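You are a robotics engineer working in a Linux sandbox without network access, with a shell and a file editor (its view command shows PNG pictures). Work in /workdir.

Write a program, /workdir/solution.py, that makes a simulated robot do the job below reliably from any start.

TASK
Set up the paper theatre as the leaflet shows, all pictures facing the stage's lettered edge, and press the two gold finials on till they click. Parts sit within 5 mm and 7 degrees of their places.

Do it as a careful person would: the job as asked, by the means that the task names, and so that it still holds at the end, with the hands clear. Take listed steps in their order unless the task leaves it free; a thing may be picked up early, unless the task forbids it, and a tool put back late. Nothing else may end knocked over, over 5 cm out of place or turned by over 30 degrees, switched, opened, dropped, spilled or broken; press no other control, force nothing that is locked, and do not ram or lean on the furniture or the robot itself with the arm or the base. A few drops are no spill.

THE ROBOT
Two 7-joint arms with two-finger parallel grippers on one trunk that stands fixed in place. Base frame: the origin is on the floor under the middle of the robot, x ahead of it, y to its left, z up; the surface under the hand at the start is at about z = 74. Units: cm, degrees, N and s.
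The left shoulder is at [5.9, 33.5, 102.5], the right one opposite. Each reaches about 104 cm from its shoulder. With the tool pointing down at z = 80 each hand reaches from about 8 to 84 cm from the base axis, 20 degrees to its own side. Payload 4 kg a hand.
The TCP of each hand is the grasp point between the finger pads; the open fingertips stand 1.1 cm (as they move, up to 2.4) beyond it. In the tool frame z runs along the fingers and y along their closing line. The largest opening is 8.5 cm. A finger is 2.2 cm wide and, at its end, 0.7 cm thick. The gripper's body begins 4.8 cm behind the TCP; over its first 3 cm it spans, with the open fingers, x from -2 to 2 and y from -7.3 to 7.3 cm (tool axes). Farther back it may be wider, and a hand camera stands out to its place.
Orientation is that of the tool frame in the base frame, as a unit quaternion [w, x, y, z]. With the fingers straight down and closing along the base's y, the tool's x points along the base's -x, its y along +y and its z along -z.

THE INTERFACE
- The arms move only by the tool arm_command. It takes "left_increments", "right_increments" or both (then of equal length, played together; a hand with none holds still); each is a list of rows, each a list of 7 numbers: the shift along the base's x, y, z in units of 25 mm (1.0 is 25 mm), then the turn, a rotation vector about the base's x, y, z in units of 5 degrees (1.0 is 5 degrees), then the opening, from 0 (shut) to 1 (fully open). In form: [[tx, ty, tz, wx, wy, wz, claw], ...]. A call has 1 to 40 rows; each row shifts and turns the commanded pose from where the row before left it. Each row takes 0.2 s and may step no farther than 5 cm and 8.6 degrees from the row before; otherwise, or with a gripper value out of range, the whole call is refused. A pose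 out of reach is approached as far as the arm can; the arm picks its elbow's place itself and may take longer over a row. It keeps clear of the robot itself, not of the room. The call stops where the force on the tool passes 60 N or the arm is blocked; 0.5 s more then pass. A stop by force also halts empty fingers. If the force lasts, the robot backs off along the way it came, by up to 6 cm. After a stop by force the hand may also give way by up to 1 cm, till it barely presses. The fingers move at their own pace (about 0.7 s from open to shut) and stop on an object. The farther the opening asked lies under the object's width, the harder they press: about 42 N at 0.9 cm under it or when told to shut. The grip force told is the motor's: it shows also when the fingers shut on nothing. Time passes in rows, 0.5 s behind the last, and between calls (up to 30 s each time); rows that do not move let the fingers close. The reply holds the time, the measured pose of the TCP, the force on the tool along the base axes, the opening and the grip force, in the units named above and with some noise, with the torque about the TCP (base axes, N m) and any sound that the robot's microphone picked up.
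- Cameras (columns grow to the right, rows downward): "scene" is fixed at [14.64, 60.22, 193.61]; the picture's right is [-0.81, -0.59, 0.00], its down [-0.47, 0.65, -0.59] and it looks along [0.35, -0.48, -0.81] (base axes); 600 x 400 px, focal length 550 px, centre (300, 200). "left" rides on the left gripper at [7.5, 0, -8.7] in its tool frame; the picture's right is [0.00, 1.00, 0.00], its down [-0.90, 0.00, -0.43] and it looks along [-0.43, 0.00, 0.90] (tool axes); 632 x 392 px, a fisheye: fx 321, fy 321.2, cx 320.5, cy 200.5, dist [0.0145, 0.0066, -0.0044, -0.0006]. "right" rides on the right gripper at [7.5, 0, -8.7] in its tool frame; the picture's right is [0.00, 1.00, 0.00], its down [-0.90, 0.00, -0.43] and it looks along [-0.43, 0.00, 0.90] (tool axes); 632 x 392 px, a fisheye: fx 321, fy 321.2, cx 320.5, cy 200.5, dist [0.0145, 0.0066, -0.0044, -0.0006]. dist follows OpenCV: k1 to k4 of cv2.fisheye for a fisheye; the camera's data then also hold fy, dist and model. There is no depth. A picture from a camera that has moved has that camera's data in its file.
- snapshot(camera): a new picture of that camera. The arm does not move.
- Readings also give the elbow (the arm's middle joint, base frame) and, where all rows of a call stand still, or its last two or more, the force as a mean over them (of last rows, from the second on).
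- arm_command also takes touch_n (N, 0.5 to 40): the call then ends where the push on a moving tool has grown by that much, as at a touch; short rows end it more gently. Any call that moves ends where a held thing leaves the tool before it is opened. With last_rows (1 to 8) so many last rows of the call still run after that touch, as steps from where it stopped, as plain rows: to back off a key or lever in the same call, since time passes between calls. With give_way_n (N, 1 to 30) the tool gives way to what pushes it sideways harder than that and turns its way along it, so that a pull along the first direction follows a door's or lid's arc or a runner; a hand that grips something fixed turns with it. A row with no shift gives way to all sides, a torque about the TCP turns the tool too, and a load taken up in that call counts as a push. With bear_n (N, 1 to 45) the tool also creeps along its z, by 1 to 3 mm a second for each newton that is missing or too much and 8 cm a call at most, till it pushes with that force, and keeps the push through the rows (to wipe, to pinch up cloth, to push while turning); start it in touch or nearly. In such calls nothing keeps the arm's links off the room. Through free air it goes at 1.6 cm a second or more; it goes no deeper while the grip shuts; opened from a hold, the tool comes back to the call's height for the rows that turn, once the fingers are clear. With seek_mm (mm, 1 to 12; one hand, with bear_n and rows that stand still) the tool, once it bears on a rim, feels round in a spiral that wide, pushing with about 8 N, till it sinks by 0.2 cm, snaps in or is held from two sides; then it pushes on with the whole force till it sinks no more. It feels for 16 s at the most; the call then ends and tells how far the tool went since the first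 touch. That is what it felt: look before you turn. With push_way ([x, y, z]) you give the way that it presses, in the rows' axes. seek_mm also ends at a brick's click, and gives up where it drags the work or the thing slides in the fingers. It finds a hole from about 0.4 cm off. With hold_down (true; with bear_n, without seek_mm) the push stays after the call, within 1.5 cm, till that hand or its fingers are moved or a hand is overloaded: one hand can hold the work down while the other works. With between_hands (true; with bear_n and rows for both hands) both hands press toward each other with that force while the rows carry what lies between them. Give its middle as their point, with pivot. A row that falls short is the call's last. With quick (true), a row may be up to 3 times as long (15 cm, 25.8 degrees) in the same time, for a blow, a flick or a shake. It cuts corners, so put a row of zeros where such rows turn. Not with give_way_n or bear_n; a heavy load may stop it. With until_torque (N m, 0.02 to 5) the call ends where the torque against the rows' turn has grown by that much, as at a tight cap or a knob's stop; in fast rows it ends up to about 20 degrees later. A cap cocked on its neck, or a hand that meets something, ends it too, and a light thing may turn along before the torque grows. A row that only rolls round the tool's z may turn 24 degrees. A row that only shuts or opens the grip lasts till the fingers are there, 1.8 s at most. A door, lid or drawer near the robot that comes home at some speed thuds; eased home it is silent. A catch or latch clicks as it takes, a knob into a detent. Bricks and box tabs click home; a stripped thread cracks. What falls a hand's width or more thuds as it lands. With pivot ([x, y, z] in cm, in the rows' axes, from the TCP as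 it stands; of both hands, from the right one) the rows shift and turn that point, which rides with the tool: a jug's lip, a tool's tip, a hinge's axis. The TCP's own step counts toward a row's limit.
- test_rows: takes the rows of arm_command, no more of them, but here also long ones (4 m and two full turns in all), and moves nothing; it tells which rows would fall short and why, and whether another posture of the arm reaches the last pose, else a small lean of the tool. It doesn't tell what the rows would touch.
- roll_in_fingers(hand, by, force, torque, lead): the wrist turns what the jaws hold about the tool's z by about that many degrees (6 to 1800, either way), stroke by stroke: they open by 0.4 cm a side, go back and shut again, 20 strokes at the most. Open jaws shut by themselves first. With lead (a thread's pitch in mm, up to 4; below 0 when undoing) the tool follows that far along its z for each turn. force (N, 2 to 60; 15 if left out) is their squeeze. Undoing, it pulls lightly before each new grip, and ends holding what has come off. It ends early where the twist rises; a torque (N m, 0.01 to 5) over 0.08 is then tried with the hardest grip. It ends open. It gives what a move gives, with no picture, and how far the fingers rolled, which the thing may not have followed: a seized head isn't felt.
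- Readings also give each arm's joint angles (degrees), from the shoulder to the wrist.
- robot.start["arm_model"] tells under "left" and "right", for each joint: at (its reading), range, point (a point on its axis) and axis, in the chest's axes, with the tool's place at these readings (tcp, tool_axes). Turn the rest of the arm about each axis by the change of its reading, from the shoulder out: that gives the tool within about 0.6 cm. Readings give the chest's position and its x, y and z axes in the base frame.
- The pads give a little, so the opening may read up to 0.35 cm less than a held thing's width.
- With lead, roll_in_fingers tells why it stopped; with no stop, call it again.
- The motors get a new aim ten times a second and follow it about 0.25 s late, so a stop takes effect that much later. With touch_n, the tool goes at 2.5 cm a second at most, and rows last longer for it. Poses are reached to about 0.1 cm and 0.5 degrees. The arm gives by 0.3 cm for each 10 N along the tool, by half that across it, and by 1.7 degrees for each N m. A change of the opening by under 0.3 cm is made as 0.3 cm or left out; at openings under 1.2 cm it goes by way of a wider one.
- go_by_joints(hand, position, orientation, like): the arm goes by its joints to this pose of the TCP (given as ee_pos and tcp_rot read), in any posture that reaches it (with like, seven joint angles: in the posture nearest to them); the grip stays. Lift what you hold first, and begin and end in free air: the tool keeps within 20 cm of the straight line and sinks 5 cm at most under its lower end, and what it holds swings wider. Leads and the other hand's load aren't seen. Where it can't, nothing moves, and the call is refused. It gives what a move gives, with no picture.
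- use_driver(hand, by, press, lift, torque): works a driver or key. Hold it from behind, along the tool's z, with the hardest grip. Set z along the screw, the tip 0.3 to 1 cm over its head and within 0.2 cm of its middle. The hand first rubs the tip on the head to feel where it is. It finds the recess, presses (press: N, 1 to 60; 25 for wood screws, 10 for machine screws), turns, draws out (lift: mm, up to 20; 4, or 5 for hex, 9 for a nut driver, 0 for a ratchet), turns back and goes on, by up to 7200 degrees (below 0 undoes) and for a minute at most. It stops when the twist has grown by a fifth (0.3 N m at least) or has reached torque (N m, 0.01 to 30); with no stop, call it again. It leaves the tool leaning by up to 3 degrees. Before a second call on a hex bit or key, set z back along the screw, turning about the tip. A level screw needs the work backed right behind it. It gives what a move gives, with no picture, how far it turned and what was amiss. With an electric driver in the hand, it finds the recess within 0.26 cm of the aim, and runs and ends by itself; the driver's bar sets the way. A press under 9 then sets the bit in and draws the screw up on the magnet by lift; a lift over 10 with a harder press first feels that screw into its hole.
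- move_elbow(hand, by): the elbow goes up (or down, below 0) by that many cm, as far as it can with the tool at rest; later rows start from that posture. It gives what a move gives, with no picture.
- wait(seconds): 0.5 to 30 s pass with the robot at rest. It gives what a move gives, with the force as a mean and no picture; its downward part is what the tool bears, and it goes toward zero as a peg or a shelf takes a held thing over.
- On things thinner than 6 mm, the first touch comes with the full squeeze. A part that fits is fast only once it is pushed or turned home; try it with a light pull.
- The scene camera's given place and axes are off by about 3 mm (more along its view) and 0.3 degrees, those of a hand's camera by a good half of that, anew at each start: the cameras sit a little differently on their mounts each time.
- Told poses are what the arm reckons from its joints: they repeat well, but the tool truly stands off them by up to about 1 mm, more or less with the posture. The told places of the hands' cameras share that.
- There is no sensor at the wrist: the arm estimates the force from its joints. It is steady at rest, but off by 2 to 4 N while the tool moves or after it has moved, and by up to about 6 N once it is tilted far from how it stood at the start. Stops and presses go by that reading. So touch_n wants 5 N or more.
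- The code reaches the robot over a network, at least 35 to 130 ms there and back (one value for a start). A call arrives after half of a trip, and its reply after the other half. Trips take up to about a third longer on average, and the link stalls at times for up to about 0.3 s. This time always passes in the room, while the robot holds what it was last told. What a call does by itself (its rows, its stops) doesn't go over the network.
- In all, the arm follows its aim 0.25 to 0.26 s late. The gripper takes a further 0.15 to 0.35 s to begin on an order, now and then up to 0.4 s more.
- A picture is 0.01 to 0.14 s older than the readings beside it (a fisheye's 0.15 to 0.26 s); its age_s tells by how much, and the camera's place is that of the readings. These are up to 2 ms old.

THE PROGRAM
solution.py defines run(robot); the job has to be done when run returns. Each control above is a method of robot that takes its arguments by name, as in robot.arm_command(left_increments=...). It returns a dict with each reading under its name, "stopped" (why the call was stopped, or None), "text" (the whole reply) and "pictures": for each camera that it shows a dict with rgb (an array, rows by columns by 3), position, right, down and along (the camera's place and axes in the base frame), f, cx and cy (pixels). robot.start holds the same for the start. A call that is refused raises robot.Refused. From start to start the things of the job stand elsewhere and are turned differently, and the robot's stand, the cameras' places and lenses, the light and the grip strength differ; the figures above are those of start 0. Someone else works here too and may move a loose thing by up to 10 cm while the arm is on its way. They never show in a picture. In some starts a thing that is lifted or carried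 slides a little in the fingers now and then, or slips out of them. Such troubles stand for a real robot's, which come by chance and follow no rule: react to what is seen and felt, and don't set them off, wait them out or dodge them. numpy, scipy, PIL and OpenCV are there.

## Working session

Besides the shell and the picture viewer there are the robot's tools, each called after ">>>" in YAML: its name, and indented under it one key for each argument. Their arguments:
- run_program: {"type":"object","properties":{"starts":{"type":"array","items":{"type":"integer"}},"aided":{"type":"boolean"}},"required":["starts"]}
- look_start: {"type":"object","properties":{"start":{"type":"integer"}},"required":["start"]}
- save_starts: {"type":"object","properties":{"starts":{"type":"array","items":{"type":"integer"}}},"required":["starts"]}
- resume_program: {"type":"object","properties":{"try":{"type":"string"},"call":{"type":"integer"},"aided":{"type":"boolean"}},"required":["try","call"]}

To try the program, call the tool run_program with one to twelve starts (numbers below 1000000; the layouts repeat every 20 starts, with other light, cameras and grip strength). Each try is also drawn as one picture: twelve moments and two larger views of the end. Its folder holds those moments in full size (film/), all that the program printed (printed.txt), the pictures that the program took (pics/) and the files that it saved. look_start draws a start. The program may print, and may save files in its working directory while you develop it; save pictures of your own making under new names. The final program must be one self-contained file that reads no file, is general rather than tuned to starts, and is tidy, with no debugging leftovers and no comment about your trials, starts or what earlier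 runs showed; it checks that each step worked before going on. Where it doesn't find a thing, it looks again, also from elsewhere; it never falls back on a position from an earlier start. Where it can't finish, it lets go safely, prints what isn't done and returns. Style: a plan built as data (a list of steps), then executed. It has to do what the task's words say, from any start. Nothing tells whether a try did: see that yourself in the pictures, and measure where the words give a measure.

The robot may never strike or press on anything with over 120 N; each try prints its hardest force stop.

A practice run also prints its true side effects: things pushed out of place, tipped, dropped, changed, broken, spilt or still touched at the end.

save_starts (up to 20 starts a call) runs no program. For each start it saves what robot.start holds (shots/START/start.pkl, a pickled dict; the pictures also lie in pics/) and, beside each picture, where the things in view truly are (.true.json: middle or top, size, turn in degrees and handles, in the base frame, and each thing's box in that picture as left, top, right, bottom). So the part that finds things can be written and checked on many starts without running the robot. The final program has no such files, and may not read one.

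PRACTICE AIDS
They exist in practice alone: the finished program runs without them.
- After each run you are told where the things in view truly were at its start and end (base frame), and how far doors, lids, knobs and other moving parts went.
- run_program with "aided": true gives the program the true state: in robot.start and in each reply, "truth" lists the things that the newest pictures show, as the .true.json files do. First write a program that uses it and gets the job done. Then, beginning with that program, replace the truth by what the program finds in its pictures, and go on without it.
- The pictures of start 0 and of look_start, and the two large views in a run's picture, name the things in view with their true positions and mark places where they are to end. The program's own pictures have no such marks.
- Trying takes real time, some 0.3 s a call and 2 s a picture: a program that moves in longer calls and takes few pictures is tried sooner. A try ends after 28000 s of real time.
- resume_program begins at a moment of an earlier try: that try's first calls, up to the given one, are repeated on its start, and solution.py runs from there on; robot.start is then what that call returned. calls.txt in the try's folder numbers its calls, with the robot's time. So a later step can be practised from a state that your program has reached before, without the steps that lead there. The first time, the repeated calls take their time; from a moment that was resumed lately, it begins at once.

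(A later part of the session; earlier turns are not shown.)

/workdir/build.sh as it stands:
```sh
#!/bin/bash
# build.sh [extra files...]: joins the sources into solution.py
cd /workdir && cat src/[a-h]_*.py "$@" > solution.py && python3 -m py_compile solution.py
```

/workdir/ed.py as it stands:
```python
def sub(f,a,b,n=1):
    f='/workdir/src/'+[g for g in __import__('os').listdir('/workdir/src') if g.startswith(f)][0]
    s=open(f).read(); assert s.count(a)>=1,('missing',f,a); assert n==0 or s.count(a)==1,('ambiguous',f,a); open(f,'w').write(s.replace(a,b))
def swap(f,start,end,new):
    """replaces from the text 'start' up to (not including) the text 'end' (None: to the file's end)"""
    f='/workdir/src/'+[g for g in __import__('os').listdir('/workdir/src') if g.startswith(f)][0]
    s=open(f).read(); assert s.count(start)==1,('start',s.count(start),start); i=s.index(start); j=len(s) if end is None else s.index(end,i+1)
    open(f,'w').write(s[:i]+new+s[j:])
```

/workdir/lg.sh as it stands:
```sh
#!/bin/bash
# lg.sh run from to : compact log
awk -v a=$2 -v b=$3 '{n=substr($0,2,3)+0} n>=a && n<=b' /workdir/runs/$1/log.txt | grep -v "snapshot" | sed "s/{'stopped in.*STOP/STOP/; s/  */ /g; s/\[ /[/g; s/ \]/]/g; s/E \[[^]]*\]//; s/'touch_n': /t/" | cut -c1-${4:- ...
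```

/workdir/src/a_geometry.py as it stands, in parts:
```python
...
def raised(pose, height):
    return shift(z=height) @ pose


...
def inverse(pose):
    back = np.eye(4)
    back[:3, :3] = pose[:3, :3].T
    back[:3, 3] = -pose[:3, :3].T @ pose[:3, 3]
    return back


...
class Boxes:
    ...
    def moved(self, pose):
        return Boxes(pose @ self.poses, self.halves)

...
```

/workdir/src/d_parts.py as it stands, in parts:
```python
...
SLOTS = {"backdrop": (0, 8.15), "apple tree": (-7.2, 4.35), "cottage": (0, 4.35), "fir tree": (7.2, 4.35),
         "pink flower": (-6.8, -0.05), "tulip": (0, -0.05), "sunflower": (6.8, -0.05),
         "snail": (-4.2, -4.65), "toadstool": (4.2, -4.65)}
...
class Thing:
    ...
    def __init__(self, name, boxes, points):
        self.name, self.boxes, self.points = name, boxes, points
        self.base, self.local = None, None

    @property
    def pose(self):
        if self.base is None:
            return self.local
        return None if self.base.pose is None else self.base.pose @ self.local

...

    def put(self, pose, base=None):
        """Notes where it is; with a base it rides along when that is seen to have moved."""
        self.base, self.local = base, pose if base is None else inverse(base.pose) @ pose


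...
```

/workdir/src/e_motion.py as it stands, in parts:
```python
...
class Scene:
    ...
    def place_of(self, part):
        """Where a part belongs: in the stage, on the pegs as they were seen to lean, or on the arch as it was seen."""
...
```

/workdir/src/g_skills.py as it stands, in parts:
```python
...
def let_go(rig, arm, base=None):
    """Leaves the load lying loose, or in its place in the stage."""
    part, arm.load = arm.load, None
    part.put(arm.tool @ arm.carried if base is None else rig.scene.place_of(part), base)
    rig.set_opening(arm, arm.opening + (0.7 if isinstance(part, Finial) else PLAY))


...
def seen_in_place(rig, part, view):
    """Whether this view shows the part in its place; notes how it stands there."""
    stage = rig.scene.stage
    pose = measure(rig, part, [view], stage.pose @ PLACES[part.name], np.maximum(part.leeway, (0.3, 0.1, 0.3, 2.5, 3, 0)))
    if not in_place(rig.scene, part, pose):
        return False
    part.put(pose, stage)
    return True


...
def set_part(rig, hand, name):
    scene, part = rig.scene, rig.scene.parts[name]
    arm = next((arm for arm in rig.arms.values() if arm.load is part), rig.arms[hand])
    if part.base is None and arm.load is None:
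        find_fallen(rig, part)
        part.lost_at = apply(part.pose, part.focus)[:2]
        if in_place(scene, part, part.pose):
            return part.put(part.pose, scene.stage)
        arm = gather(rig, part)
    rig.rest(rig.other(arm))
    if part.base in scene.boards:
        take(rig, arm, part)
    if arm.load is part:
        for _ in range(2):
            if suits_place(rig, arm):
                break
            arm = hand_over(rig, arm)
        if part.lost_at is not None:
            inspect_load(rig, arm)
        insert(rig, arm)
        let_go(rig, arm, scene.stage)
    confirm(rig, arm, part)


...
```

```bash
cd /workdir; sed -n 260,480p src/d_parts.py; cat src/z_debug.py | head -160
```

```text
            cv2.fillPoly(self.paint, [self._cells(shape)], index)
        filled = cv2.dilate((self.paint >= 0).astype(np.uint8), cv2.getStructuringElement(cv2.MORPH_ELLIPSE, (13, 13)))
        self.rim = cv2.findContours(filled, cv2.RETR_EXTERNAL, cv2.CHAIN_APPROX_NONE)[0][0][::4, 0] / self.scale - (12, 1)
        inner = np.argwhere(filled[::self.scale, ::self.scale])[:, ::-1] - (12, 1)
        flat = np.concatenate([self.rim[::5], inner])
        low, high = flat.min(0), flat.max(0)
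        super().__init__(name, Boxes.spanning((low[0], high[0], -0.15, 0.15, low[1], high[1])) + extras,
                         np.concatenate([np.insert(flat, 1, 0, 1), extras.outline(0.7)]))
        self.face = Edges.joined([self._layer_edges(index) for index in range(len(self.layers))])
        self.focus = np.array([0, 0, 0.6 * high[1]])
        self.variants = [(shift(z=TAB) @ turn(0, np.clip(lean, -2, 2)) @ shift(z=z - TAB)
                          @ turn(0, lean - np.clip(lean, -2, 2)) @ shift(z=-z), abs(lean))
                         for lean in (0, -2, 2, -3.5, 3.5, -5, 5, -7, 7)]
        grips = [(grip_at(x, z, beyond, flip, tilt, self.thickness), tilt)
                 for beyond, flip, tilt in product((1.7, 1.1, 0.5, -0.1, -0.7), (0, 180), range(-40, 41, 10))]
        self.grips = [(grip, min(self._covered(grip), 6) / 2 - abs(tilt) / 25) for grip, tilt in grips
                      if self._covered(grip) > 2.3 and self._clears(grip)]

    def firm_points(self):
        """It has play in the stage: whichever way it leans, it gives way to a hand that works in front of it."""
        if self.name not in SLOTS or self.base is None or self.base.name != "stage":
            return super().firm_points()
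        return apply(self.base.pose @ PLACES[self.name] @ turn(0, -1.5), self.points)

    def _cells(self, flat):
        return np.round((np.asarray(flat) + (12, 1)) * self.scale).astype(np.int32)

    def layer_at(self, flat):
        cells = np.clip(self._cells(flat), 0, np.array(self.paint.shape[::-1]) - 1)
        return self.paint[cells[..., 1], cells[..., 0]]

    def _covered(self, grip):
        """How many square cm of the picture a pad covers."""
        x, z = np.meshgrid(np.arange(-1, 1.1, 0.2), fingertip(self.thickness) - np.arange(0.1, 3.7, 0.2))
        return 0.04 * (self.layer_at(apply(grip, np.stack([x, 0 * x, z], -1))[..., ::2]) >= 0).sum()

    def _clears(self, grip):
        gripper = Gripper.at(self.thickness)
        return min(gripper.body.distance(apply(inverse(grip), self.points)),
                   self.extras.distance(apply(grip, gripper.points))) > 0.35

    def rescues(self):
        """Grips that get it up from the table: (grip, merit, the width across its edges or 0 for one on its faces)."""
        for z, flip, tilt in product((1.6, 3.0, HANDLES[self.name][1]), (0, 180), range(0, 360, 15)):
            grip = grip_at(0, z, 0.8, flip, tilt, self.thickness)
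            if self._covered(grip) > 1.5 and self._clears(grip):
                yield grip, 2, 0
        outline = np.concatenate([np.insert(self.rim, 1, 0, 1), self.extras.outline(0.1)])
        for angle in range(-75, 91, 15):
            across, _, along = apply(turn(1, -angle), outline).T
            for middle in np.arange(along.min(), along.max(), 0.4):
                aside = np.abs(along - middle)
                ends = [np.where(aside < 1.35, side * across - 0.15 * aside, -99).argmax() for side in (-1, 1)]
                width, spot = np.ptp(across[ends]), turn(1, angle) @ shift(across[ends].mean(), 0, middle)
                merit = -aside[ends].max() - abs(angle) / 60 - norm(spot[:3, 3] - self.focus) / 8
                for side, flip, tilt in product((-90, 90), (-90, 90), (0, -14, 14)):
                    if 1 < width < 7.2 and aside[ends].max() < 0.6:
                        yield spot @ turn(0, side) @ grip_at(0, 0, -0.3, flip, tilt, width), merit - abs(tilt) / 12, width

    def _layer_edges(self, index):
        """The edges of one coloured shape where it lies on top and stands out against what is beside it."""
        shape = self.layers[index][1]
        closed = np.concatenate([shape, shape[:1]])
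        run = np.concatenate([[0], np.cumsum(norm(np.diff(closed, axis=0)))])
        spots = np.arange(0.13, run[-1], 0.6 if run[-1] > 20 else 0.28)
        flat = np.stack([np.interp(spots, run, closed[:, i]) for i in (0, 1)], 1)
        along = unit(np.diff(closed, axis=0))[np.searchsorted(run, spots) - 1]
        outward = along[:, ::-1] * (1, -1)
        colours = tones([colour for colour, _ in self.layers] + [CREAM])
        step = colours[self.layer_at(flat + 0.1 * outward)] - colours[index]
        keep = (self.layer_at(flat - 0.06 * outward) == index) & (norm(step) > 0.35)
        return Edges.of(np.insert(flat, 1, -0.15, 1), np.insert(along, 1, 0, 1), np.insert(outward, 1, 0, 1),
                        step, 0.8).only(keep)

    def edges(self, eye):
        """The picture's edges, if the eye is far enough in front of it."""
        return self.face.only(unit(eye - self.face.points)[:, 1] < -0.22)

    def all_edges(self, eye):
        """Those, and the outline of its plain back."""
        along = unit(np.insert(np.roll(self.rim, -1, 0) - np.roll(self.rim, 1, 0), 1, 0, 1))[::3]
        back = Edges.of(np.insert(self.rim[::3], 1, 0.15, 1), along, np.cross(along, (0, 1, 0)))
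        return Edges.joined([self.edges(eye), back.only(unit(eye - back.points)[:, 1] > 0.22)])


class Backdrop(CutOut):
    """Its tab is so long that it goes halfway in, askew, when one corner catches on the end of the slot."""

    slack, pecks = 0.4, ((0.4, 0), (-0.4, 0), (0, 0.2), (0, -0.2))


class Arch(CutOut):
    """A bar with two holes under a flat crest; its frame lies in the middle of the bar's underside."""

    depth, leeway, pecks = POST_HEIGHT - POST_SHOULDER, (0.6, 0.6, 0.03, 1.0, 0.1, 2.0), ()

    def __init__(self):
        x, y, z = BAR
        super().__init__("arch", Boxes.spanning((-x, x, -y, y, 0, z)))
        self.focus, self.variants = np.array([0, 0, z]), [(np.eye(4), 0)]

    def edges(self, eye):
        """The crest's picture, the holes and the bar's outline."""
        x, y, z = BAR
        sets = [super().edges(eye)]
        if unit(eye)[2] > 0.3:
            sets += [Edges.ring((s * POST_X, 0, z), 0.46, (1, 0.3, 0), count=12) for s in (-1, 1)]
        for outward in np.array([(1, 0, 0), (0, 1, 0), (-1, 0, 0), (0, -1, 0)], float):
            middle, along = outward * BAR, np.cross(UP, outward) * BAR
            near = (eye - middle) @ outward > 0
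            level = 0 if near == (eye[2] > z / 2) else z
            side = Edges.line(middle - along + level * UP, middle + along + level * UP, outward + (2 * level - z) * UP,
                              FROM_RED, 0.4, 0.6 if outward[1] else 0.25)
            behind_crest = outward[1] and level and not near
            sets.append(side.only(np.abs(side.points[:, 0]) > (11 if behind_crest else -1)))
        return Edges.joined(sets)


class Post(Part):
    """A red rod with a thin peg on top; its frame lies in the middle of its foot."""

    thickness, depth, leeway, slack = 2 * POST_RADIUS, POST_DEPTH, (0.1, 0.1, 0.03, 2.0, 2.0, 0), 1.2
    variants = [(turn(2, spin), 0) for spin in range(0, 360, 20)]
    falls = [(tip, 0) for tip in (90, 82, 98, 70, 110, 55, 38, 20, 0)]

    def __init__(self, name):
        rings = [Edges.ring(z * UP, POST_RADIUS if z < POST_SHOULDER else PEG_RADIUS, BRIGHTER, count=6).points
                 for z in np.linspace(0, POST_HEIGHT, 22)]
        super().__init__(name, Boxes.spanning((-0.7, 0.7, -0.7, 0.7, 0, POST_SHOULDER),
                                              (-0.4, 0.4, -0.4, 0.4, POST_SHOULDER, POST_HEIGHT)), np.concatenate(rings))
        self.focus = np.array([0, 0, 12.0])
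        self.grips = [(grip_at(0, POST_SHOULDER - 1.9, 1.8, 0, tilt, self.thickness), 3 - abs(tilt) / 25)
                      for tilt in (0, -15, 15, 30)]

    def rescues(self):
        """Grips across it that leave its top free: (grip, merit, width)."""
        for z, spin, tilt in product((4, 7, 10), range(0, 360, 15), (-110, -90, -70, -50, 50, 70, 90, 110)):
            yield turn(2, spin) @ grip_at(0, z, 0.2, 0, tilt, self.thickness), -abs(z - 8) / 4, self.thickness

    @staticmethod
    def band(eye):
        return Edges.joined([arc_edges(z, POST_RADIUS, eye, s * UP, TO_RED, 0.5) for z, s in zip(BAND, (-1, 1))])

    def edges(self, eye):
        return Edges.joined([cylinder_edges(POST_RADIUS, 0.3, BAND[0] - 0.2, eye, FROM_RED, 0.5, 0.4), self.band(eye)])

    def all_edges(self, eye):
        """Those, and its two ends."""
        return Edges.joined([self.edges(eye), arc_edges(0, POST_RADIUS, eye, -UP, FROM_RED, 0.5),
                             arc_edges(POST_SHOULDER, POST_RADIUS, eye, UP, FROM_RED, 0.5),
                             cylinder_edges(PEG_RADIUS, POST_SHOULDER + 0.4, POST_HEIGHT - CHAMFER, eye, (0, 0, 0))])

    def in_fingers(self, view, pose):
        slides = [pose @ shift(z=z) for z in np.arange(-3, 2, 0.04)]
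        scores = match_poses(self.band, slides, [view])
        return slides[scores.argmax()] if scores.max() > 0.5 else pose


class Finial(Part):
    """A gold ball on a collar; its frame lies in the ball's middle, with the socket toward -z."""

    thickness, depth, slack, focus = 2 * BALL_RADIUS, POST_HEIGHT - POST_SHOULDER - BAR[2], 0.65, np.zeros(3)
    leeway, pecks = (0.4, 0.4, 0.03, 0, 0, 0), ((0.28, 0), (-0.28, 0), (0, 0.25), (0, -0.25), (0.55, 0), (-0.55, 0))
    variants = [(turn(2, spin), 0) for spin in range(0, 360, 15)]
    clicks_before = 0               # how many clicks had been heard when it was brought to its peg

    def __init__(self, name):
        self.grips = [(grip_at(0, 0, 0.75, 0, tilt, self.thickness), 3 - abs(tilt + 20) / 20) for tilt in range(-40, 1, 10)]
        rings = [Edges.ring(z * UP, np.sqrt(BALL_RADIUS ** 2 - z ** 2), BRIGHTER, count=10).points
                 for z in (-0.55, 0, 0.55, 0.9, 1.09)]
        rings.append(Edges.ring(-BALL_HEIGHT * UP, COLLAR_RADIUS, BRIGHTER, count=10).points)
        super().__init__(name, Boxes.spanning((-0.8, 0.8, -0.8, 0.8, -BALL_HEIGHT, 0.8)), np.concatenate(rings))

    def waiting(self, put):
        """So far behind the peg that the ball doesn't hide it."""
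        ahead = put[:3, :3] @ (0.81, 0, 0.59)
        return shift(*-(2.6 + 3.1 * ahead[2]) / max(norm(ahead[:2]) ** 2, 0.25) * ahead[:2]) @ super().waiting(put)

    def in_fingers(self, view, pose):
        """The ball is seen to slide across the line of sight only."""
        x, y, z = apply(inverse(pose), view.eye)
        sight = turn(2, np.degrees(np.arctan2(y, x))) @ turn(1, np.degrees(np.arctan2(np.hypot(x, y), z)))
        fit = fit_pose(self.ball, pose @ sight, [view], self.leeway)
        return fit.pose @ inverse(sight) if fit.share > 0.4 else pose

    def peg(self, eye):
        """The outline of its peg against the arch's bar, as seen from above."""
        tip = self.depth - BALL_HEIGHT
        steep = eye[2] - tip > norm(eye[:2]) * CHAMFER / (PEG_RADIUS - TIP_RADIUS)
        near = Edges.ring(-BALL_HEIGHT * UP, PEG_RADIUS, TO_RED, 0.2, 24)
        far = Edges.ring((tip - CHAMFER * steep) * UP, PEG_RADIUS if steep else TIP_RADIUS, TO_RED, 0.2, 24)
        edges = Edges.joined([near.only(near.outward @ eye > 0), far.only(far.outward @ eye <= 0),
                              cylinder_edges(PEG_RADIUS, -BALL_HEIGHT, tip - CHAMFER, eye, TO_RED, 0.2, 0.15)])
        rays = edges.points - eye
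        behind = eye + rays * (-BALL_HEIGHT - eye[2]) / rays[:, 2:]
        return edges._replace(step=edges.step * (np.abs(behind[:, :2]) < (1.2, 0.9)).all(1, keepdims=True))

    @staticmethod
    def ball(eye):
        return ball_edges(np.zeros(3), BALL_RADIUS, eye, FROM_GOLD, 0.0)

    @staticmethod
    def _behind_collar(eye, points):
        rays = unit(points - eye)
        rise = np.where(np.abs(rays[:, 2:]) < 1e-6, 1e-6, rays[:, 2:])
        levels = np.linspace(-BALL_HEIGHT - 0.03, COLLAR_HEIGHT - BALL_HEIGHT, 8)
        return np.any([norm((eye + rays * (z - eye[2]) / rise)[:, :2]) < COLLAR_RADIUS for z in levels], 0)

    def edges(self, eye):
        """The outline of ball and collar against what lies behind them, and the socket's mouth."""
        ball = self.ball(eye)
        ball = ball.only(~self._behind_collar(eye, ball.points) & (ball.points[:, 2] > -0.7))
        mouth = -BALL_HEIGHT * UP
        rim = Edges.ring(mouth, COLLAR_RADIUS, FROM_GOLD, 0.0, 28)
        rim = rim.only((((eye - rim.points) * rim.outward).sum(1) > 0) != (eye[2] < mouth[2]))
        collar = Edges.joined([rim._replace(outward=rim.outward - UP),
                               cylinder_edges(COLLAR_RADIUS, mouth[2], mouth[2] + COLLAR_HEIGHT, eye, FROM_GOLD, 0.0, 0.12,
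                                              COLLAR_RADIUS - NECK_RADIUS)])
        collar = collar.only(norm(np.cross(unit(collar.points - eye), eye)) > BALL_RADIUS + 0.06)
        socket = Edges.ring(mouth + 0.06 * UP, SOCKET_RADIUS, BRIGHTER, count=12)
        return Edges.joined([ball, collar, socket.only(np.full(12, unit(eye - mouth)[2] < -0.5))])


# ================================================================ DEBUG LAYER
import pickle, time, traceback, base64, zlib
np.set_printoptions(precision=2, suppress=True, linewidth=200)
DBG = dict(call=0, t=0.0, snap=0, truth={}, rig=None, step=0)
_logf = open("log.txt", "w")


def log(*a, show=False):
    s = f"[{DBG['call']:3d} {DBG['t']:5.0f}] " + " ".join(str(x) for x in a)
    _logf.write(s + "\n"); _logf.flush()
    if show: print(s)


def state_of(rig):
    sc = rig.scene
    things = [sc.leaflet, *sc.slabs, *sc.parts.values()]
    return dict(wall=sc.wall, step=DBG['step'], call=DBG['call'],
                things={t.name: (t.base and t.base.name, t.local) for t in things},
                arms={h: dict(tool=a.tool, joints=a.joints, opening=a.opening, asked=a.asked, sent=a.sent, mount=a.mount, camera=a.camera,
                              load=a.load and a.load.name, carried=a.carried) for h, a in rig.arms.items()})


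def restore(rig, st, readings=True):
    sc = rig.scene
    things = {t.name: t for t in [sc.leaflet, *sc.slabs, *sc.parts.values()]}
    sc.wall = st['wall']
    for n, (b, l) in st['things'].items():
        things[n].base, things[n].local = things.get(b), l
    for h, d in st['arms'].items():
        for k, v in d.items():
            if readings or k not in ('tool', 'joints', 'opening'):
                setattr(rig.arms[h], k, things.get(v) if k == 'load' else v)


class Spy:
    def __init__(self, robot):
        self.r, self.Refused, self.start = robot, robot.Refused, RESUME['first'] if RESUME else robot.start
        DBG['first'] = {k: v for k, v in self.start.items()}
        pickle.dump(DBG['first'], open("first.pkl", "wb"))

    def __getattr__(self, name):
        def call(**kw):
            pred = None
            if name == 'arm_command' and not any('increments' not in k for k in kw):
                a = DBG['rig'].arms['left' if 'left_increments' in kw else 'right']
                q, P = a.joints, a.tool.copy()
                for r in np.array(kw[a.hand + '_increments']):
                    N = nudge([0, 0, 0, *r[3:6] * 5]) @ P; N[:3, 3] = P[:3, 3] + r[:3] * 2.5; P = N
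                    q, pl = a.chain.follow(q, P)
                    if q is None: break
                pred = None if q is None else pl[3]
                q0 = a.joints
            try: rep = getattr(self.r, name)(**kw)
            except self.Refused:
                log('REFUSED', name, kw); raise
            if pred is not None and not rep['stopped'] and len(kw[a.hand + '_increments']) > 3:
                DBG.setdefault('moves', []).append((DBG['call'] + 1, a.hand, q0, a.tool, kw[a.hand + '_increments'], rep[a.hand + '_joint angles'], rep[a.hand + '_elbow'], pred, rep['time'] - DBG['t']))
                pickle.dump(DBG['moves'], open('moves.pkl', 'wb'))
            DBG['call'] += 1
            DBG['t'] = rep.get('time', DBG['t'])
            for t in rep.get('truth', []) if isinstance(rep.get('truth'), list) else (rep.get('truth') or {}).get('things', []):
                DBG['truth'].setdefault(t['name'], {})[DBG['call']] = DBG['truth'].get(t['name'], {}).get(DBG['call'], []) + [t]
            if name == 'snapshot':
                DBG['snap'] += 1
                pic = rep['pictures'][kw['camera']]
                pickle.dump(dict(picture=pic, camera=kw['camera'], state=state_of(DBG['rig']), truth=rep.get('truth')), open(f"s{DBG['call']:04d}.pkl", "wb"))
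                log('snapshot', kw['camera'])
            elif name != 'wait':
                h = kw.get('hand') or ('left' if 'left_increments' in kw else 'right')
                opts = {k: v for k, v in kw.items() if 'increments' not in k and k not in ('hand', 'position', 'orientation', 'like')}
                if 'like' in kw: opts = f"J {np.round(rep[h + '_joint angles'])}" + (' LIKEOFF' if np.abs(np.subtract(rep[h + '_joint angles'], kw['like'])).max() > 10 else '')
                extra = {k: v for k, v in rep.items() if not k.startswith(('left', 'right', 'chest')) and k not in ('time', 'stopped', 'text', 'pictures', 'truth') and not k.startswith(('stopped in', 'stops so', 'hardest'))}
                log(name[:4], h[0], len(kw.get(h + '_increments', [])), opts or '', aim_of(pose_of(rep[h + '_ee_pos'], rep[h + '_tcp_rot'])),
                    'F', np.array(rep[h + '_wrist_force']).round(1), 'op', rep[h + '_opening'], rep[h + '_grasp_force'], 'E', np.round(rep[h + '_elbow']), '' if pred is None or rep['stopped'] or norm(pred - rep[h + '_elbow']) < 1.5 else f"OFF {norm(pred - rep[h + '_elbow']):.1f}", extra or '',
                    ('STOP ' + rep['stopped'][:90]) if rep['stopped'] else '')
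            return rep
        return call


def true_of(name):
    key = [k for k in DBG['truth'] if name.split()[-1 if 'post' in name or 'finial' in name else 0] in k]
    if not key: return None
    c = max(DBG['truth'][key[0]])
    return [(c, t['centre'], t['yaw'], t['tilt']) for t in DBG['truth'][key[0]][c]]


def overlay(tag, view, edges):
    im = cv2.resize(np.ascontiguousarray(view.lens['rgb'][:, :, ::-1]), None, fx=2, fy=2, interpolation=cv2.INTER_CUBIC)
    if len(edges.points):
        for u in view.project(edges.only(view.sees(edges.points)).points):
            cv2.circle(im, (int(2 * u[0] + 1), int(2 * u[1] + 1)), 1, (255, 255, 0), -1)
    cv2.imwrite(f"o{DBG['call']:04d}_{tag}.jpg", im)


_fit_pose = fit_pose
def fit_pose(edges_of, pose, views, leeway, spans=(0.5, 0.25, 0.1), screens=None):
    fit = _fit_pose(edges_of, pose, views, leeway, spans, screens)
    import sys
    who = sys._getframe(1).f_code.co_name
    if who not in ('<genexpr>', 'find_slabs', 'find_room', '<listcomp>', 'calibrate'):
        d = inverse(pose) @ fit.pose
        name = getattr(getattr(edges_of, '__self__', None), 'name', 'slab')
        log('fit', who, name, f"share {fit.share:.2f} n {fit.count}", 'moved', d[:3, 3], rotvec(d), 'at', fit.pose[:3, 3], round(yaw_of(fit.pose), 1),
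            '' if name == 'slab' else true_of(name) or '')
        overlay(name.replace(' ', '_'), views[-1], edges_of(apply(inverse(fit.pose), views[-1].eye)).moved(fit.pose))
    return fit


_fit_mount = fit_mount
def fit_mount(*a):
    mount, fit = _fit_mount(*a)
    log('mount', mount, f"share {fit.share:.2f} n {fit.count}", fit.pose[:3, 3], round(yaw_of(fit.pose), 2), true_of('stage') or '')
    return mount, fit


_Trouble_init = Trouble.__init__
def _tinit(self, *a):
    Exception.__init__(self, *a)
    log('TROUBLE', *a)
Trouble.__init__ = _tinit

_Rig_init = Rig.__init__
def _rinit(self, robot):
    _Rig_init(self, robot)
    DBG['rig'] = self
    if RESUME is not None:
        restore(self, RESUME)
Rig.__init__ = _rinit
RESUME = None


def traced(index, action):
    def step(rig, *arguments):
        DBG['step'] = index
        pickle.dump(state_of(rig), open(f"step{index:02d}_c{DBG['call']:04d}.pkl", "wb"))
        log('STEP', index, action.__name__, *arguments, f'cpu {time.process_time():.0f}')
        return action(rig, *arguments)
    step.__name__, step.__doc__ = action.__name__, action.__doc__
    return step


_run = run
def run(robot):
    first = 0 if RESUME is None else RESUME['step']
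    if RESUME is not None:
        DBG['call'] = RESUME['call']
    PLAN[:] = [(step[0], traced(i, step[1]), *step[2:]) for i, step in enumerate(PLAN) if i >= first]
    try:
        _run(Spy(robot))
    except Exception:
        log(traceback.format_exc(), show=True)
    log('END', f'cpu {time.process_time():.0f}', show=True)
```

```bash
cd /workdir; cat > tmp/e.py <<'EOF'
from ed import *
sub('d', '''        self.base, self.local = None, None

    @property''', '''        self.base, self.local, self.settled = None, None, False

    @property''')
sub('d', '''    def put(self, pose, base=None):
        """Notes where it is; with a base it rides along when that is seen to have moved."""
        self.base, self.local = base, pose if base is None else inverse(base.pose) @ pose
''', '''    def put(self, pose, base=None, settled=False):
        """Notes where it is; with a base it rides along when that is seen to have moved."""
        self.base, self.local, self.settled = base, pose if base is None else inverse(base.pose) @ pose, settled
''')
sub('d', '''        if self.name not in SLOTS or self.base is None or self.base.name != "stage":
''', '''        if not self.settled or self.name not in SLOTS:
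''')
sub('d', '''"""It has play in the stage: whichever way it leans, it gives way to a hand that works in front of it."""''',
 '''"""Settled in the stage it has play: whichever way it leans, it gives way to a hand that works in front of it."""''')
sub('g', '''    part, arm.load = arm.load, None
    part.put(arm.tool @ arm.carried if base is None else rig.scene.place_of(part), base)
''', '''    part, pose, arm.load = arm.load, arm.tool @ arm.carried, None
    part.put(pose if base is None else raised(pose, rig.scene.place_of(part)[2, 3] - pose[2, 3]), base)
''')
sub('g', '''    part.put(pose, stage)
    return True''', '''    part.put(pose, stage, settled=True)
    return True''')
sub('g', '''return part.put(part.pose, scene.stage)''', '''return part.put(part.pose, scene.stage, settled=True)''')
sub('z', '''        things[n].base, things[n].local = things.get(b), l
''', '''        things[n].base, things[n].local, things[n].settled = things.get(b), l, st.get('settled', {}).get(n, b == 'stage')
''')
sub('z', '''                things={t.name:''', '''                settled={t.name: t.settled for t in things}, things={t.name:''')
EOF
PYTHONPATH=$PYTHONPATH:/workdir python3 tmp/e.py; ./build.sh src/z_debug.py; ./lg.sh 027_start135 350 415 190 | grep -v "measure_fallen\|gold_balls\|measure_finial" | head -50; cat tmp/fk.py
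```

```text
[350 765] arm_ r 11 {t8} [74.38 3.76 92.34 3.89 30.27 -0.1] F [-0.8 0.1 -0.4] op 1.41 37.5  STOP stopped in row 7 (right hand): the force on the tool changed by as much as was asked; the 
[351 767] arm_ r 18 {t12} [74.46 3.73 92.29 3.89 30.63 -0.11] F [-0.3 -0.4 0.9] op 1.41 37.1  STOP stopped in row 9 (right hand): the force on the tool changed by as much as was asked; the 
[352 768] arm_ r 2 [74.35 3.77 93.49 3.98 30.06 0.24] F [0. -1.4 -0.9] op 1.41 37.8  
[353 769] arm_ r 3 [74.35 3.79 94.96 3.98 30.06 0.24] F [-0.5 -0.8 -0.4] op 1.41 37.6  
[354 779] go_b r 0 J [38. 12. 1. 100. -0. 68. -37.] [36.01 -10. 100.98 179.89 -0. 0.] F [0.7 -0.3 -0.7] op 1.41 38.3  
[355 781] go_b r 0 J [27. 31. 1. 79. -13. 97. -25.] [36.04 -9.95 100.99 -179.72 30.02 0.16] F [1.9 -0.2 -1.5] op 1.41 37.3  
[356 783] arm_ l 1 [39.95 39.96 104.97 60.1 -0.26 0.02] F [0.2 0.2 -0.6] op 8.51 0.0  
[357 786] arm_ l 10 [35.52 8.53 100. 60.15 -39.99 0.05] F [1.8 0.4 0.] op 8.51 0.1  
[359 787] fit measure second post share 0.98 n 57 moved [0.15 0.01 -0.] [-0. -1.34 -0.] at [38.11 -10. 85.93] -179.7 [(359, [36.4, -10.0, 95.1], 121.0, 11), (359, [49.6, 2.1, 84.3], -75.0, 0
[360 790] arm_ l 10 [40.02 40.03 104.95 60.1 -0.14 0.21] F [0.5 -0.6 -0.5] op 8.51 0.0  
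[361 793] arm_ r 4 [36.02 -10.02 109.23 -179.72 30.02 0.16] F [1.7 0.1 0.1] op 1.41 37.0  
[361 793] REFUSED go_by_joints {'hand': 'right', 'position': [57.848270433964515, 3.9730604814570185, 118.0], 'orientation': [0.34368542123162626, 0.128334425835146, 0.9290623166494698, -0.0
[361 793] TROUBLE a move was refused: it found no way there; nothing moved
[362 795] go_b r 0 J [37. 9. -0. 88. -0. 83. -37.] [36.06 -10.04 109.31 -179.89 0.23 -0.11] F [0.8 -0.8 0.1] op 1.41 37.6  
[363 804] go_b r 0 J [0. 4. 7. 102. -1. 74. 126.] [38.97 -36. 105.02 -60.1 -0.11 0.2] F [0.7 0.3 -0.4] op 1.41 38.0  
[364 806] arm_ l 10 [51.97 16.96 104. 0.01 5.04 0.11] F [-0.1 0.3 0.1] op 8.51 0.1  
[367 826] go_b l 0 J [-5. 6. 2. 98. -4. 66. -156.] [45.96 35.96 105.97 -14.98 10.16 0.18] F [1.3 0. -0.1] op 8.51 0.1  
[370 846] go_b l 0 J [34. 20. -3. 80. 7. 72. 142.] [47.97 6.03 105.96 -0.14 9.87 -0.33] F [0.1 0.4 0.] op 8.51 0.0  
[372 847] TROUBLE the stage and the two boards aren't all to be seen
[373 854] arm_ l 10 [39.96 39.98 105.02 60.1 0.02 0.26] F [0.8 -0.2 0.3] op 8.51 0.1  
[374 857] arm_ l 10 [51.95 16.99 104.03 0.12 5.16 0.11] F [1.3 0.8 0.3] op 8.51 0.1  
[377 877] go_b l 0 J [-6. 6. 1. 98. -4. 66. -156.] [46.06 36. 106. -14.86 9.92 0.25] F [0.4 0.1 -0.3] op 8.51 0.0  
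[380 897] go_b l 0 J [36. 20. -1. 80. 7. 72. 142.] [48.01 6. 106.07 -0.21 10.21 0.25] F [0.7 0.8 0.3] op 8.51 0.0  
[382 898] TROUBLE the stage and the two boards aren't all to be seen
[383 905] arm_ l 10 [39.9 40.04 104.93 60.1 -0.02 -0.26] F [1.8 -0.5 1.8] op 8.51 0.0  
[384 908] arm_ l 10 [52. 16.97 103.98 -0. 4.93 -0.11] F [0.1 0.2 0.3] op 8.51 0.1  
[387 928] go_b l 0 J [-3. 6. 5. 98. -4. 66. -156.] [45.98 35.97 105.98 -15.21 10.03 0.3] F [0.5 -0.3 1.2] op 8.51 0.0  
[390 948] go_b l 0 J [35. 20. -2. 80. 7. 72. 141.] [48.03 6.03 105.99 0.22 10.33 -0.13] F [1.1 -1. 0.9] op 8.51 0.1  
[392 949] TROUBLE the stage and the two boards aren't all to be seen
[393 955] arm_ l 10 [39.95 39.96 105.02 59.84 -0.1 0.06] F [0.2 -1. 0.4] op 8.51 0.0  
[394 958] arm_ l 10 [51.93 17.01 104.02 -0.34 4.93 0.01] F [-0.1 0.6 1.1] op 8.51 0.0  
[397 978] go_b l 0 J [-2. 6. 6. 98. -5. 66. -156.] [45.98 36.04 105.99 -14.74 10.03 0.26] F [0.9 -0.1 0.] op 8.51 0.1  
[400 998] go_b l 0 J [35. 20. -2. 79. 7. 72. 142.] [48.04 5.99 105.98 -0.1 9.76 0.12] F [0.6 0.7 0.1] op 8.51 0.1  
[402 999] TROUBLE the stage and the two boards aren't all to be seen
[403 1006] arm_ l 10 [39.93 40.01 105.01 60.1 -0.06 -0.1] F [-0.2 -0.2 0.3] op 8.51 0.1  
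[404 1008] arm_ l 10 [51.95 16.98 103.99 -0.11 5.04 0.12] F [0. 0.5 0.2] op 8.51 0.0  
[407 1028] go_b l 0 J [-3. 6. 5. 98. -4. 66. -156.] [46.05 35.97 106.01 -15.32 10.15 0.32] F [0.3 -1.1 0.7] op 8.51 0.1  
[410 1048] go_b l 0 J [36. 20. -0. 80. 6. 72. 142.] [47.98 6.04 105.98 0.32 9.87 -0.26] F [-0.4 -0.7 0.5] op 8.51 0.1  
[412 1049] TROUBLE the stage and the two boards aren't all to be seen
[413 1066] go_b r 0 J [-7. 16. 2. 116. -1. 48. -98.] [40.64 -37.98 91.18 72.27 0.32 0.05] F [1.6 1. -0.4] op 1.37 38.2  
[414 1069] go_b r 0 J [-35. 21. -2. 118. -35. 55. -51.] [40.67 -38.02 91.22 72.27 29.75 0.08] F [-0.7 0.2 -0.9] op 1.37 37.8  
[415 1071] arm_ r 5 {t8} [40.63 -38.01 89.28 72.14 29.79 -0.05] F [1. 0.3 1.8] op 1.37 38.1  
"""fake robot set to a saved state"""
import sys,os,re,ast
ARGS=sys.argv[1:]
exec(open('/workdir/fake.py').read().split("if __name__")[0])
exec(open('/workdir/src/z_debug.py').read().split("def state_of")[1].split("class Spy")[0].join(["def state_of",""]))
exec(open('/workdir/tmp/why.py').read())
def load(f): return pickle.load(open(f,'rb'))
def calls(run): return sorted(int(f[-8:-4]) for f in glob.glob(f'/workdir/runs/{run}/s[0-9]*.pkl'))
_seize=seize
def seize(rig,arm,part,hold):
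    rig.robot.thick=hold.pinch or part.thickness; _seize(rig,arm,part,hold)
    print('     seize',arm.hand,aim_of(hold.take),'pinch',round(hold.pinch,1),'merit',round(hold.merit,1),'grip',aim_of(hold.grip))
pick_up=_shut
_mp=match_poses
def match_poses(edges,poses,views,*a,**k):
    if sys._getframe(1).f_code.co_name=='inspect_load':
        held=sys._getframe(1).f_locals['held']; return -np.array([gap(p,held)[0]+gap(p,held)[1] for p in poses])
    return _mp(edges,poses,views,*a,**k)
_go=Rig.go
def go(self,arm,*goals):
    try: return _go(self,arm,*goals)
    except Trouble:
        if os.environ.get('WHY'):
            print('goals',len(goals))
            for g in goals[:int(os.environ['WHY'])]: why(self,arm,g,2)
        raise
Rig.go=go
def at(run,st):
    i=int(run.split('start')[1])%20
    install(i); R=Fake(i); R.start=load(f'/workdir/runs/{run}/first.pkl'); rig=Rig(R); restore(rig,st); R.info=''
    for h,a in rig.arms.items():
        R.P[h]=a.tool.copy(); R.q[h]=a.joints.copy(); R.r[h+'_opening']=a.opening; a.sent=a.tool
        R.r[h+'_ee_pos']=list(a.tool[:3,3]); R.r[h+'_tcp_rot']=list(np.roll(Rotation.from_matrix(a.tool[:3,:3]).as_quat(),1)); R.r[h+'_joint angles']=list(np.degrees(a.joints))
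    return rig
def attempt(rig,f,*a):
    t0=time.time()
    try: f(rig,*a); print(f'     OK robot {rig.robot.t:.0f} cpu {time.time()-t0:.0f}',flush=True)
    except Trouble as e: print(f'     TROUBLE {e} robot {rig.robot.t:.0f} cpu {time.time()-t0:.0f}',[f.name for f in traceback.extract_tb(e.__traceback__)][1:],flush=True)
```

```bash
cd /workdir; for r in 027_start121 027_start135 027_start145; do grep -h -B2 -A1 REFUSED runs/$r/log.txt | cut -c1-420; done; grep -l REFUSED runs/02[3-7]*/log.txt
```

```text
[158   316] arm_ l 7  [ 59.31  37.98 104.53 -97.01  29.91  -0.48] F [-2.8  1.   0.1] op 0.27 20.4 E [ 31.  44. 134.]   
[159   318] go_b l 0 J [ -9.  32.  -6.  63.   3.  85. -80.] [ 59.28  37.97 104.53 -97.06  -0.01   0.16] F [-1.5  0.4 -1.4] op 0.27 20.3 E [ 28.  37. 138.]   
[159   318] REFUSED go_by_joints {'hand': 'left', 'position': [67.69174478618768, 1.610137504342328, 104.51], 'orientation': [0.2565587166250076, -0.09868798733739535, 0.9611161847824372, 0.026343603175633275], 'like': [33.91614712961555, 39.684638696652655, -5.537580180763583, 56.9810967320057, 28.45590907511317, 65.48282617192949, 122.87366500394623]}
[159   318] TROUBLE a move was refused: it found no way there; nothing moved
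[360   790] arm_ l 10  [ 40.02  40.03 104.95  60.1   -0.14   0.21] F [ 0.5 -0.6 -0.5] op 8.51 0.0 E [ 10.  34. 144.]   
[361   793] arm_ r 4  [  36.02  -10.02  109.23 -179.72   30.02    0.16] F [1.7 0.1 0.1] op 1.41 37.0 E [ 24. -24. 140.]   
[361   793] REFUSED go_by_joints {'hand': 'right', 'position': [57.848270433964515, 3.9730604814570185, 118.0], 'orientation': [0.34368542123162626, 0.128334425835146, 0.9290623166494698, -0.04747439478627812], 'like': [50.881768354033525, 31.856518468287543, -3.390171355919919, 52.25623563961002, 39.808355059930705, 81.36465395433984, 109.731968314538]}
[361   793] TROUBLE a move was refused: it found no way there; nothing moved
[598  1247] arm_ r 1  [ 60.23 -34.57  78.24 -22.2   32.42   0.09] F [ 0.4 -0.5 -1.4] op 2.12 26.6 E [ 34. -31. 134.]   
[599  1248] arm_ r 3  [ 60.26 -34.49  80.28 -22.3   32.41   0.12] F [ 0.  -2.8 -0.2] op 2.12 26.6 E [ 32. -30. 135.]   
[599  1248] REFUSED go_by_joints {'hand': 'right', 'position': [33.48736289615504, -28.01516629836734, 94.50674614514628], 'orientation': [-2.353981812262553e-06, -0.0002782546515792042, 0.999999958440738, 7.541438855639534e-05], 'like': [-6.312281823646168, 4.615216518210391, -17.395894086007495, 122.77138509836122, 1.7276732290894508, 52.83605319065329, 167.9666212069723]}
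[599  1248] TROUBLE a move was refused: it found no way there; nothing moved
runs/024_start120/log.txt
runs/024_start126/log.txt
runs/025_start126/log.txt
runs/027_start121/log.txt
runs/027_start135/log.txt
runs/027_start145/log.txt
```

```bash
cd /workdir; for r in 024_start120 024_start126 025_start126; do grep -h -B1 REFUSED runs/$r/log.txt | cut -c1-420 | sed 's/  */ /g' | head -6; done; grep -h "refused" runs/02[4-7]*/calls.txt | head; tail -3 runs/027_start145/calls.txt | cut -c1-200; sed -n 1,158p src/b_hand.py
```

```text
[173 370] arm_ l 2 [ 54.38 -1.71 86.74 176.19 -39.92 0.08] F [-1.4 0.5 -1.2] op 0.29 23.2 E [ 21. 12. 136.] 
[173 370] REFUSED go_by_joints {'hand': 'left', 'position': [36.0, 10.0, 101.0], 'orientation': [-0.3423585032277505, -4.1097534830899893e-19, 0.9395693988565477, 1.1278816133235364e-18], 'like': [24.623062537469025, 37.45548301033398, 0.0, 73.42755394899643, -16.168366046277328, 105.88481853421308, 156.14506334095802]}
--
[174 372] arm_ l 4 [ 54.31 -1.7 90.73 176.23 -39.88 -0.03] F [-1.8 -1.2 -2.2] op 0.29 22.8 E [ 20. 15. 138.] 
[174 372] REFUSED go_by_joints {'hand': 'left', 'position': [36.0, 10.0, 101.0], 'orientation': [-0.3423585032277505, -4.1097534830899893e-19, 0.9395693988565477, 1.1278816133235364e-18], 'like': [24.623062537446714, 37.45548301031391, 0.0, 73.42755394902844, -16.168366046303674, 105.88481853418057, 156.1450633409711]}
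--
[368 778] arm_ r 7 [ 50.2 -20.46 85.5 -25.38 24.01 0.08] F [ 4.5 -0.6 0.2] op 2.11 26.8 E [ 24. -25. 140.] 
[368 778] REFUSED go_by_joints {'hand': 'right', 'position': [33.5439481521979, -33.312589994012384, 85.45810691224378], 'orientation': [-0.532737365365924, -0.17436941582062362, 0.8203436038418747, -0.11323682265532714], 'like': [20.786232370295203, 60.310720920771864, 15.868863573338453, 85.52573056477716, 4.386089438326568, 99.09914060647202, -162.1666057596633]}
--
[369 780] arm_ r 7 [ 42.27 -20.44 91.44 -25.38 24.01 0.08] F [4.7 1. 2. ] op 2.11 27.0 E [ 16. -29. 143.] 
[369 780] REFUSED go_by_joints {'hand': 'right', 'position': [33.5439481521979, -33.312589994012384, 91.45810691224378], 'orientation': [-0.532737365365924, -0.17436941582062362, 0.8203436038418747, -0.11323682265532714], 'like': [21.190623949075, 53.91893782015159, 16.579666672131207, 85.74795920432855, 6.075095106408959, 105.0241372905891, -160.98928782326703]}
--
[376 793] arm_ l 10 [ 40.11 40. 105.03 60.1 0.1 -0.06] F [0.3 1. 0.8] op 8.46 0.1 E [ 10. 35. 144.] 
[376 793] REFUSED go_by_joints {'hand': 'right', 'position': [33.54, -33.31, 88.45], 'orientation': [-0.532737365365924, -0.17436941582062362, 0.8203436038418747, -0.11323682265532714], 'like': [20.313055571736925, 56.94768089911631, 14.999999999999998, 85.73563640835141, 5.698880064084335, 102.05590151394934, -162.4173519916878]}
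[376 793] REFUSED go_by_joints {'hand': 'right', 'position': [33.54, -33.31, 88.45], 'orientation': [-0.532737365365924, -0.17436941582062362, 0.8203436038418747, -0.11323682265532714], 'like': [28.654083366088827, 59.38751291658148, 29.999999999999996, 86.1931731487594, -0.4062816697466758, 101.61575431137976, -152.16336445326823]}
--
[380 811] go_b r 0 J [-12. 4. -8. 102. 1. 74. 125.] [ 38.98 -35.99 105. -60. 0.1 0.06] F [ 2.2 -0.4 0.7] op 2.11 26.5 E [ 9. -34. 144.] 
[380 811] REFUSED go_by_joints {'hand': 'right', 'position': [38.0, -33.3, 88.45], 'orientation': [-0.532737365365924, -0.17436941582062362, 0.8203436038418747, -0.11323682265532714], 'like': [18.53510250837499, 60.91224584308426, 14.999999999999998, 74.79752115491948, 6.442582818710633, 108.62668627614568, -160.67547302646818]}
605 1274.8 s arm_command
606 1280.2 s arm_command
607 1283.5 s arm_command


# ---------------------------------------------------------------- the hand and the arm

def tool_pose(aim):
    """An aim is (x, y, z, yaw, tilt, lean). Tilt swings the tool about its closing line, lean across it."""
    return shift(*aim[:3]) @ turn(2, aim[3]) @ turn(0, aim[5]) @ turn(1, 180 - aim[4])


def aim_of(pose):
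    yaw, lean = np.arctan2(-pose[0, 1], pose[1, 1]), np.arcsin(np.clip(pose[2, 1], -1, 1))
    return np.array([*pose[:3, 3], *np.degrees([yaw, np.arctan2(-pose[2, 0], -pose[2, 2]), lean])])


def pose_of(position, quaternion):
    pose = shift(*position)
    pose[:3, :3] = Rotation.from_quat(np.roll(quaternion, -1)).as_matrix()
    return pose


def pose_from_axes(position, axes):
    pose = shift(*position)
    pose[:3, :3] = Rotation.from_matrix(np.transpose(axes)).as_matrix()
    return pose


def finger_swing(opening):
    return np.arcsin((opening / 2 - 0.55) / 5.75)


def fingertip(opening):
    """How far the fingertips stand beyond the TCP."""
    return 2.42 + 5.75 * (np.cos(finger_swing(opening)) - 1)


def strut(start, end, half_width, half_thickness):
    """A box between two points (y, z) of the tool's closing plane."""
    way = np.subtract(end, start)
    pose = shift(0, *(np.add(start, end) / 2)) @ turn(0, np.degrees(np.arctan2(way[1], way[0])))
    return Boxes([pose], [(half_width, norm(way) / 2 + 0.3, half_thickness)])


class Gripper:
    """The bulk of a hand in its tool frame, at one opening."""

    known = {}

    def __init__(self, opening):
        a, tip = opening / 2, fingertip(opening)
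        drive = np.radians(40) - finger_swing(opening)
        knuckle = (3.06 + 3.15 * np.cos(drive) + 0.38 * np.sin(drive), -8.3 + 3.15 * np.sin(drive) - 0.38 * np.cos(drive))
        finger = (Boxes.spanning((-0.85, 0.85, a, a + 0.7, tip - 1, tip), (-1.1, 1.1, a, a + 0.7, tip - 1, tip - 0.25),
                                 (-1.1, 1.1, a, a + 1.35, tip - 3.7, tip - 0.65),
                                 (-1.55, 1.55, a + 0.15, a + 1.7, tip - 5.6, tip - 3.7))
                  + strut((a + 2.55, tip - 5.05), knuckle, 1.4, 0.6)
                  + strut((a + 0.9, tip - 4.4), (1.32, -7.7), 1.95, 0.6) + strut((3.06, -8.3), knuckle, 1.2, 0.7))
        self.fingers = finger + finger.moved(turn(2, 180))
        self.body = Boxes.spanning((-2, 2, -3.5, 3.5, -8, -4.8), (-3.8, 3.8, -4.4, 4.4, -15, -7.8),
                                   (-4.7, 4.7, -4.7, 4.7, -35, -15), (3, 11, -2.6, 2.6, -14, -7),
                                   (0, 9.5, -5, 5, -21, -14))
        self.boxes = self.fingers + self.body
        self.points = self.boxes.outline(2.5)

    @classmethod
    def at(cls, opening):
        opening = round(float(np.clip(opening, 0, 8.5)), 1)
        if opening not in cls.known:
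            cls.known[opening] = cls(opening)
        return cls.known[opening]


class Chain:
    """An arm's joints. It follows a tool pose with the least joint motion, as the robot does."""

    def __init__(self, model, chest):
        self.zero, self.limits = np.radians(model["at"]), np.radians(model["range"])
        self.limits[5, 0] = np.radians(6)       # a straight wrist would swing the elbow out
        self.points, self.axes = apply(chest, model["point"]), unit(np.array(model["axis"]) @ chest[:3, :3].T)
        self.tool = chest @ pose_from_axes(model["tcp"], model["tool_axes"])
        self.cross = np.array([np.cross(np.eye(3), axis) for axis in self.axes])
        self.shoulder, self.roll_sense = self.points[1], -np.sign(self.axes[6] @ self.tool[:3, 2])
        self.wrist = apply(inverse(self.tool), self.points[5])
        self.upper, self.lower = norm(self.points[3] - self.points[1]), norm(self.points[5] - self.points[3])
        self.length = self.upper + self.lower

    def forward(self, joints):
        """The tool's pose, and each joint's place and axis."""
        angles = (joints - self.zero)[:, None, None]
        moves = np.tile(np.eye(4), (7, 1, 1))
        moves[:, :3, :3] += np.sin(angles) * self.cross + (1 - np.cos(angles)) * self.cross @ self.cross
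        moves[:, :3, 3] = self.points - (moves[:, :3, :3] @ self.points[..., None])[..., 0]
        for index in range(1, 7):
            moves[index] = moves[index - 1] @ moves[index]
        places = (moves[:, :3, :3] @ self.points[..., None])[..., 0] + moves[:, :3, 3]
        return moves[6] @ self.tool, places, (moves[:, :3, :3] @ self.axes[..., None])[..., 0]

    def spare(self, pose):
        """How much farther the arm could stretch at this tool pose."""
        return self.length - norm(apply(pose, self.wrist) - self.shoulder)

    def bends(self, pose):
        """About how the joints but the last would stand at this tool pose, with the elbow up."""
        stretch = apply(pose, self.wrist) - self.shoulder
        span, line = min(norm(stretch), self.length - 1e-3), unit(stretch)
        side = unit(np.cross(UP, line))
        along = (span ** 2 + self.upper ** 2 - self.lower ** 2) / (2 * span)
        elbow = along * line + np.sqrt(max(self.upper ** 2 - along ** 2, 0)) * np.cross(line, side)
        forearm, way, sense = unit(stretch - elbow), pose[:3, 2], self.axes[0, 2]
        return np.array([sense * np.arctan2(line[1], line[0]), np.arctan2(elbow @ np.cross(side, UP), elbow[2]), 0,
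                         np.arccos(unit(elbow) @ forearm), -sense * np.arctan2(way @ side, way @ np.cross(side, forearm)),
                         np.arccos(way @ forearm), 0])

    def ease(self, pose):
        """About how many degrees elbow and wrist would have left at this tool pose, with the elbow up."""
        joints = self.bends(pose)[3:6]
        return np.degrees(min((self.limits[3:6, 1] - np.abs(joints)).min(), joints[2] - self.limits[5, 0]))

    def posture(self, pose, twist):
        """The joints at this tool pose with the elbow up, but for so much twist of the upper arm; or None."""
        joints = self.bends(pose)
        joints[[2, 6]] = np.radians([twist, -self.roll_sense * yaw_of(inverse(self.forward(joints)[0]) @ pose)])
        joints = self.follow(joints, pose, np.arange(7) != 2)[0]
        return None if joints is None else np.radians(wrap(np.degrees(joints)))

    def drawn_in(self, pose, spare):
        """The pose, leant by up to 8 degrees and then moved toward the shoulder till the arm has so much to spare."""
        for _ in range(2):
            excess, stretch = spare - self.spare(pose), apply(inverse(pose), self.shoulder) - self.wrist
            if excess <= 0:
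                return pose
            axis = np.cross(self.wrist, unit(stretch))
            pose = pose @ nudge((0, 0, 0, *unit(axis) * min(4, np.degrees(excess / norm(axis)))))
        stretch = apply(pose, self.wrist) - self.shoulder
        excess = norm(stretch[:2]) - np.sqrt(max((self.length - spare) ** 2 - stretch[2] ** 2, 0))
        return shift(*(-max(excess, 0) * unit(stretch[:2]))) @ pose

    def follow(self, joints, pose, free=True):
        """The joints after a short move of the free ones to this pose (None if it isn't reached) and the joints' places."""
        for _ in range(12):
            tool, places, axes = self.forward(joints)
            error = np.concatenate([(pose[:3, 3] - tool[:3, 3]) / 100, np.radians(rotvec(pose @ inverse(tool)))])
            if np.abs(error).max() < 8e-4:
                return joints, places
            jacobian = free * np.concatenate([np.cross(axes, tool[:3, 3] - places) / 100, axes], 1).T
            change = jacobian.T @ np.linalg.solve(jacobian @ jacobian.T + 2e-5 * np.eye(6), error)
            joints = joints + change * min(1.0, 0.15 / np.abs(change).max())
        return None, places

    def room(self, joints):
        """How many degrees the joints have left, the elbow's stretch apart."""
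        left = np.minimum(joints - self.limits[:, 0], self.limits[:, 1] - joints)
        left[3] = self.limits[3, 1] - joints[3] if joints[3] > self.limits[3, 0] else 0.0
        return np.degrees(left.min())


def along_links(places):
    """Points along the upper arm and the forearm."""
    return np.concatenate([np.linspace(places[1], places[3], 7)[2:-1], np.linspace(places[3], places[5], 6)])
```

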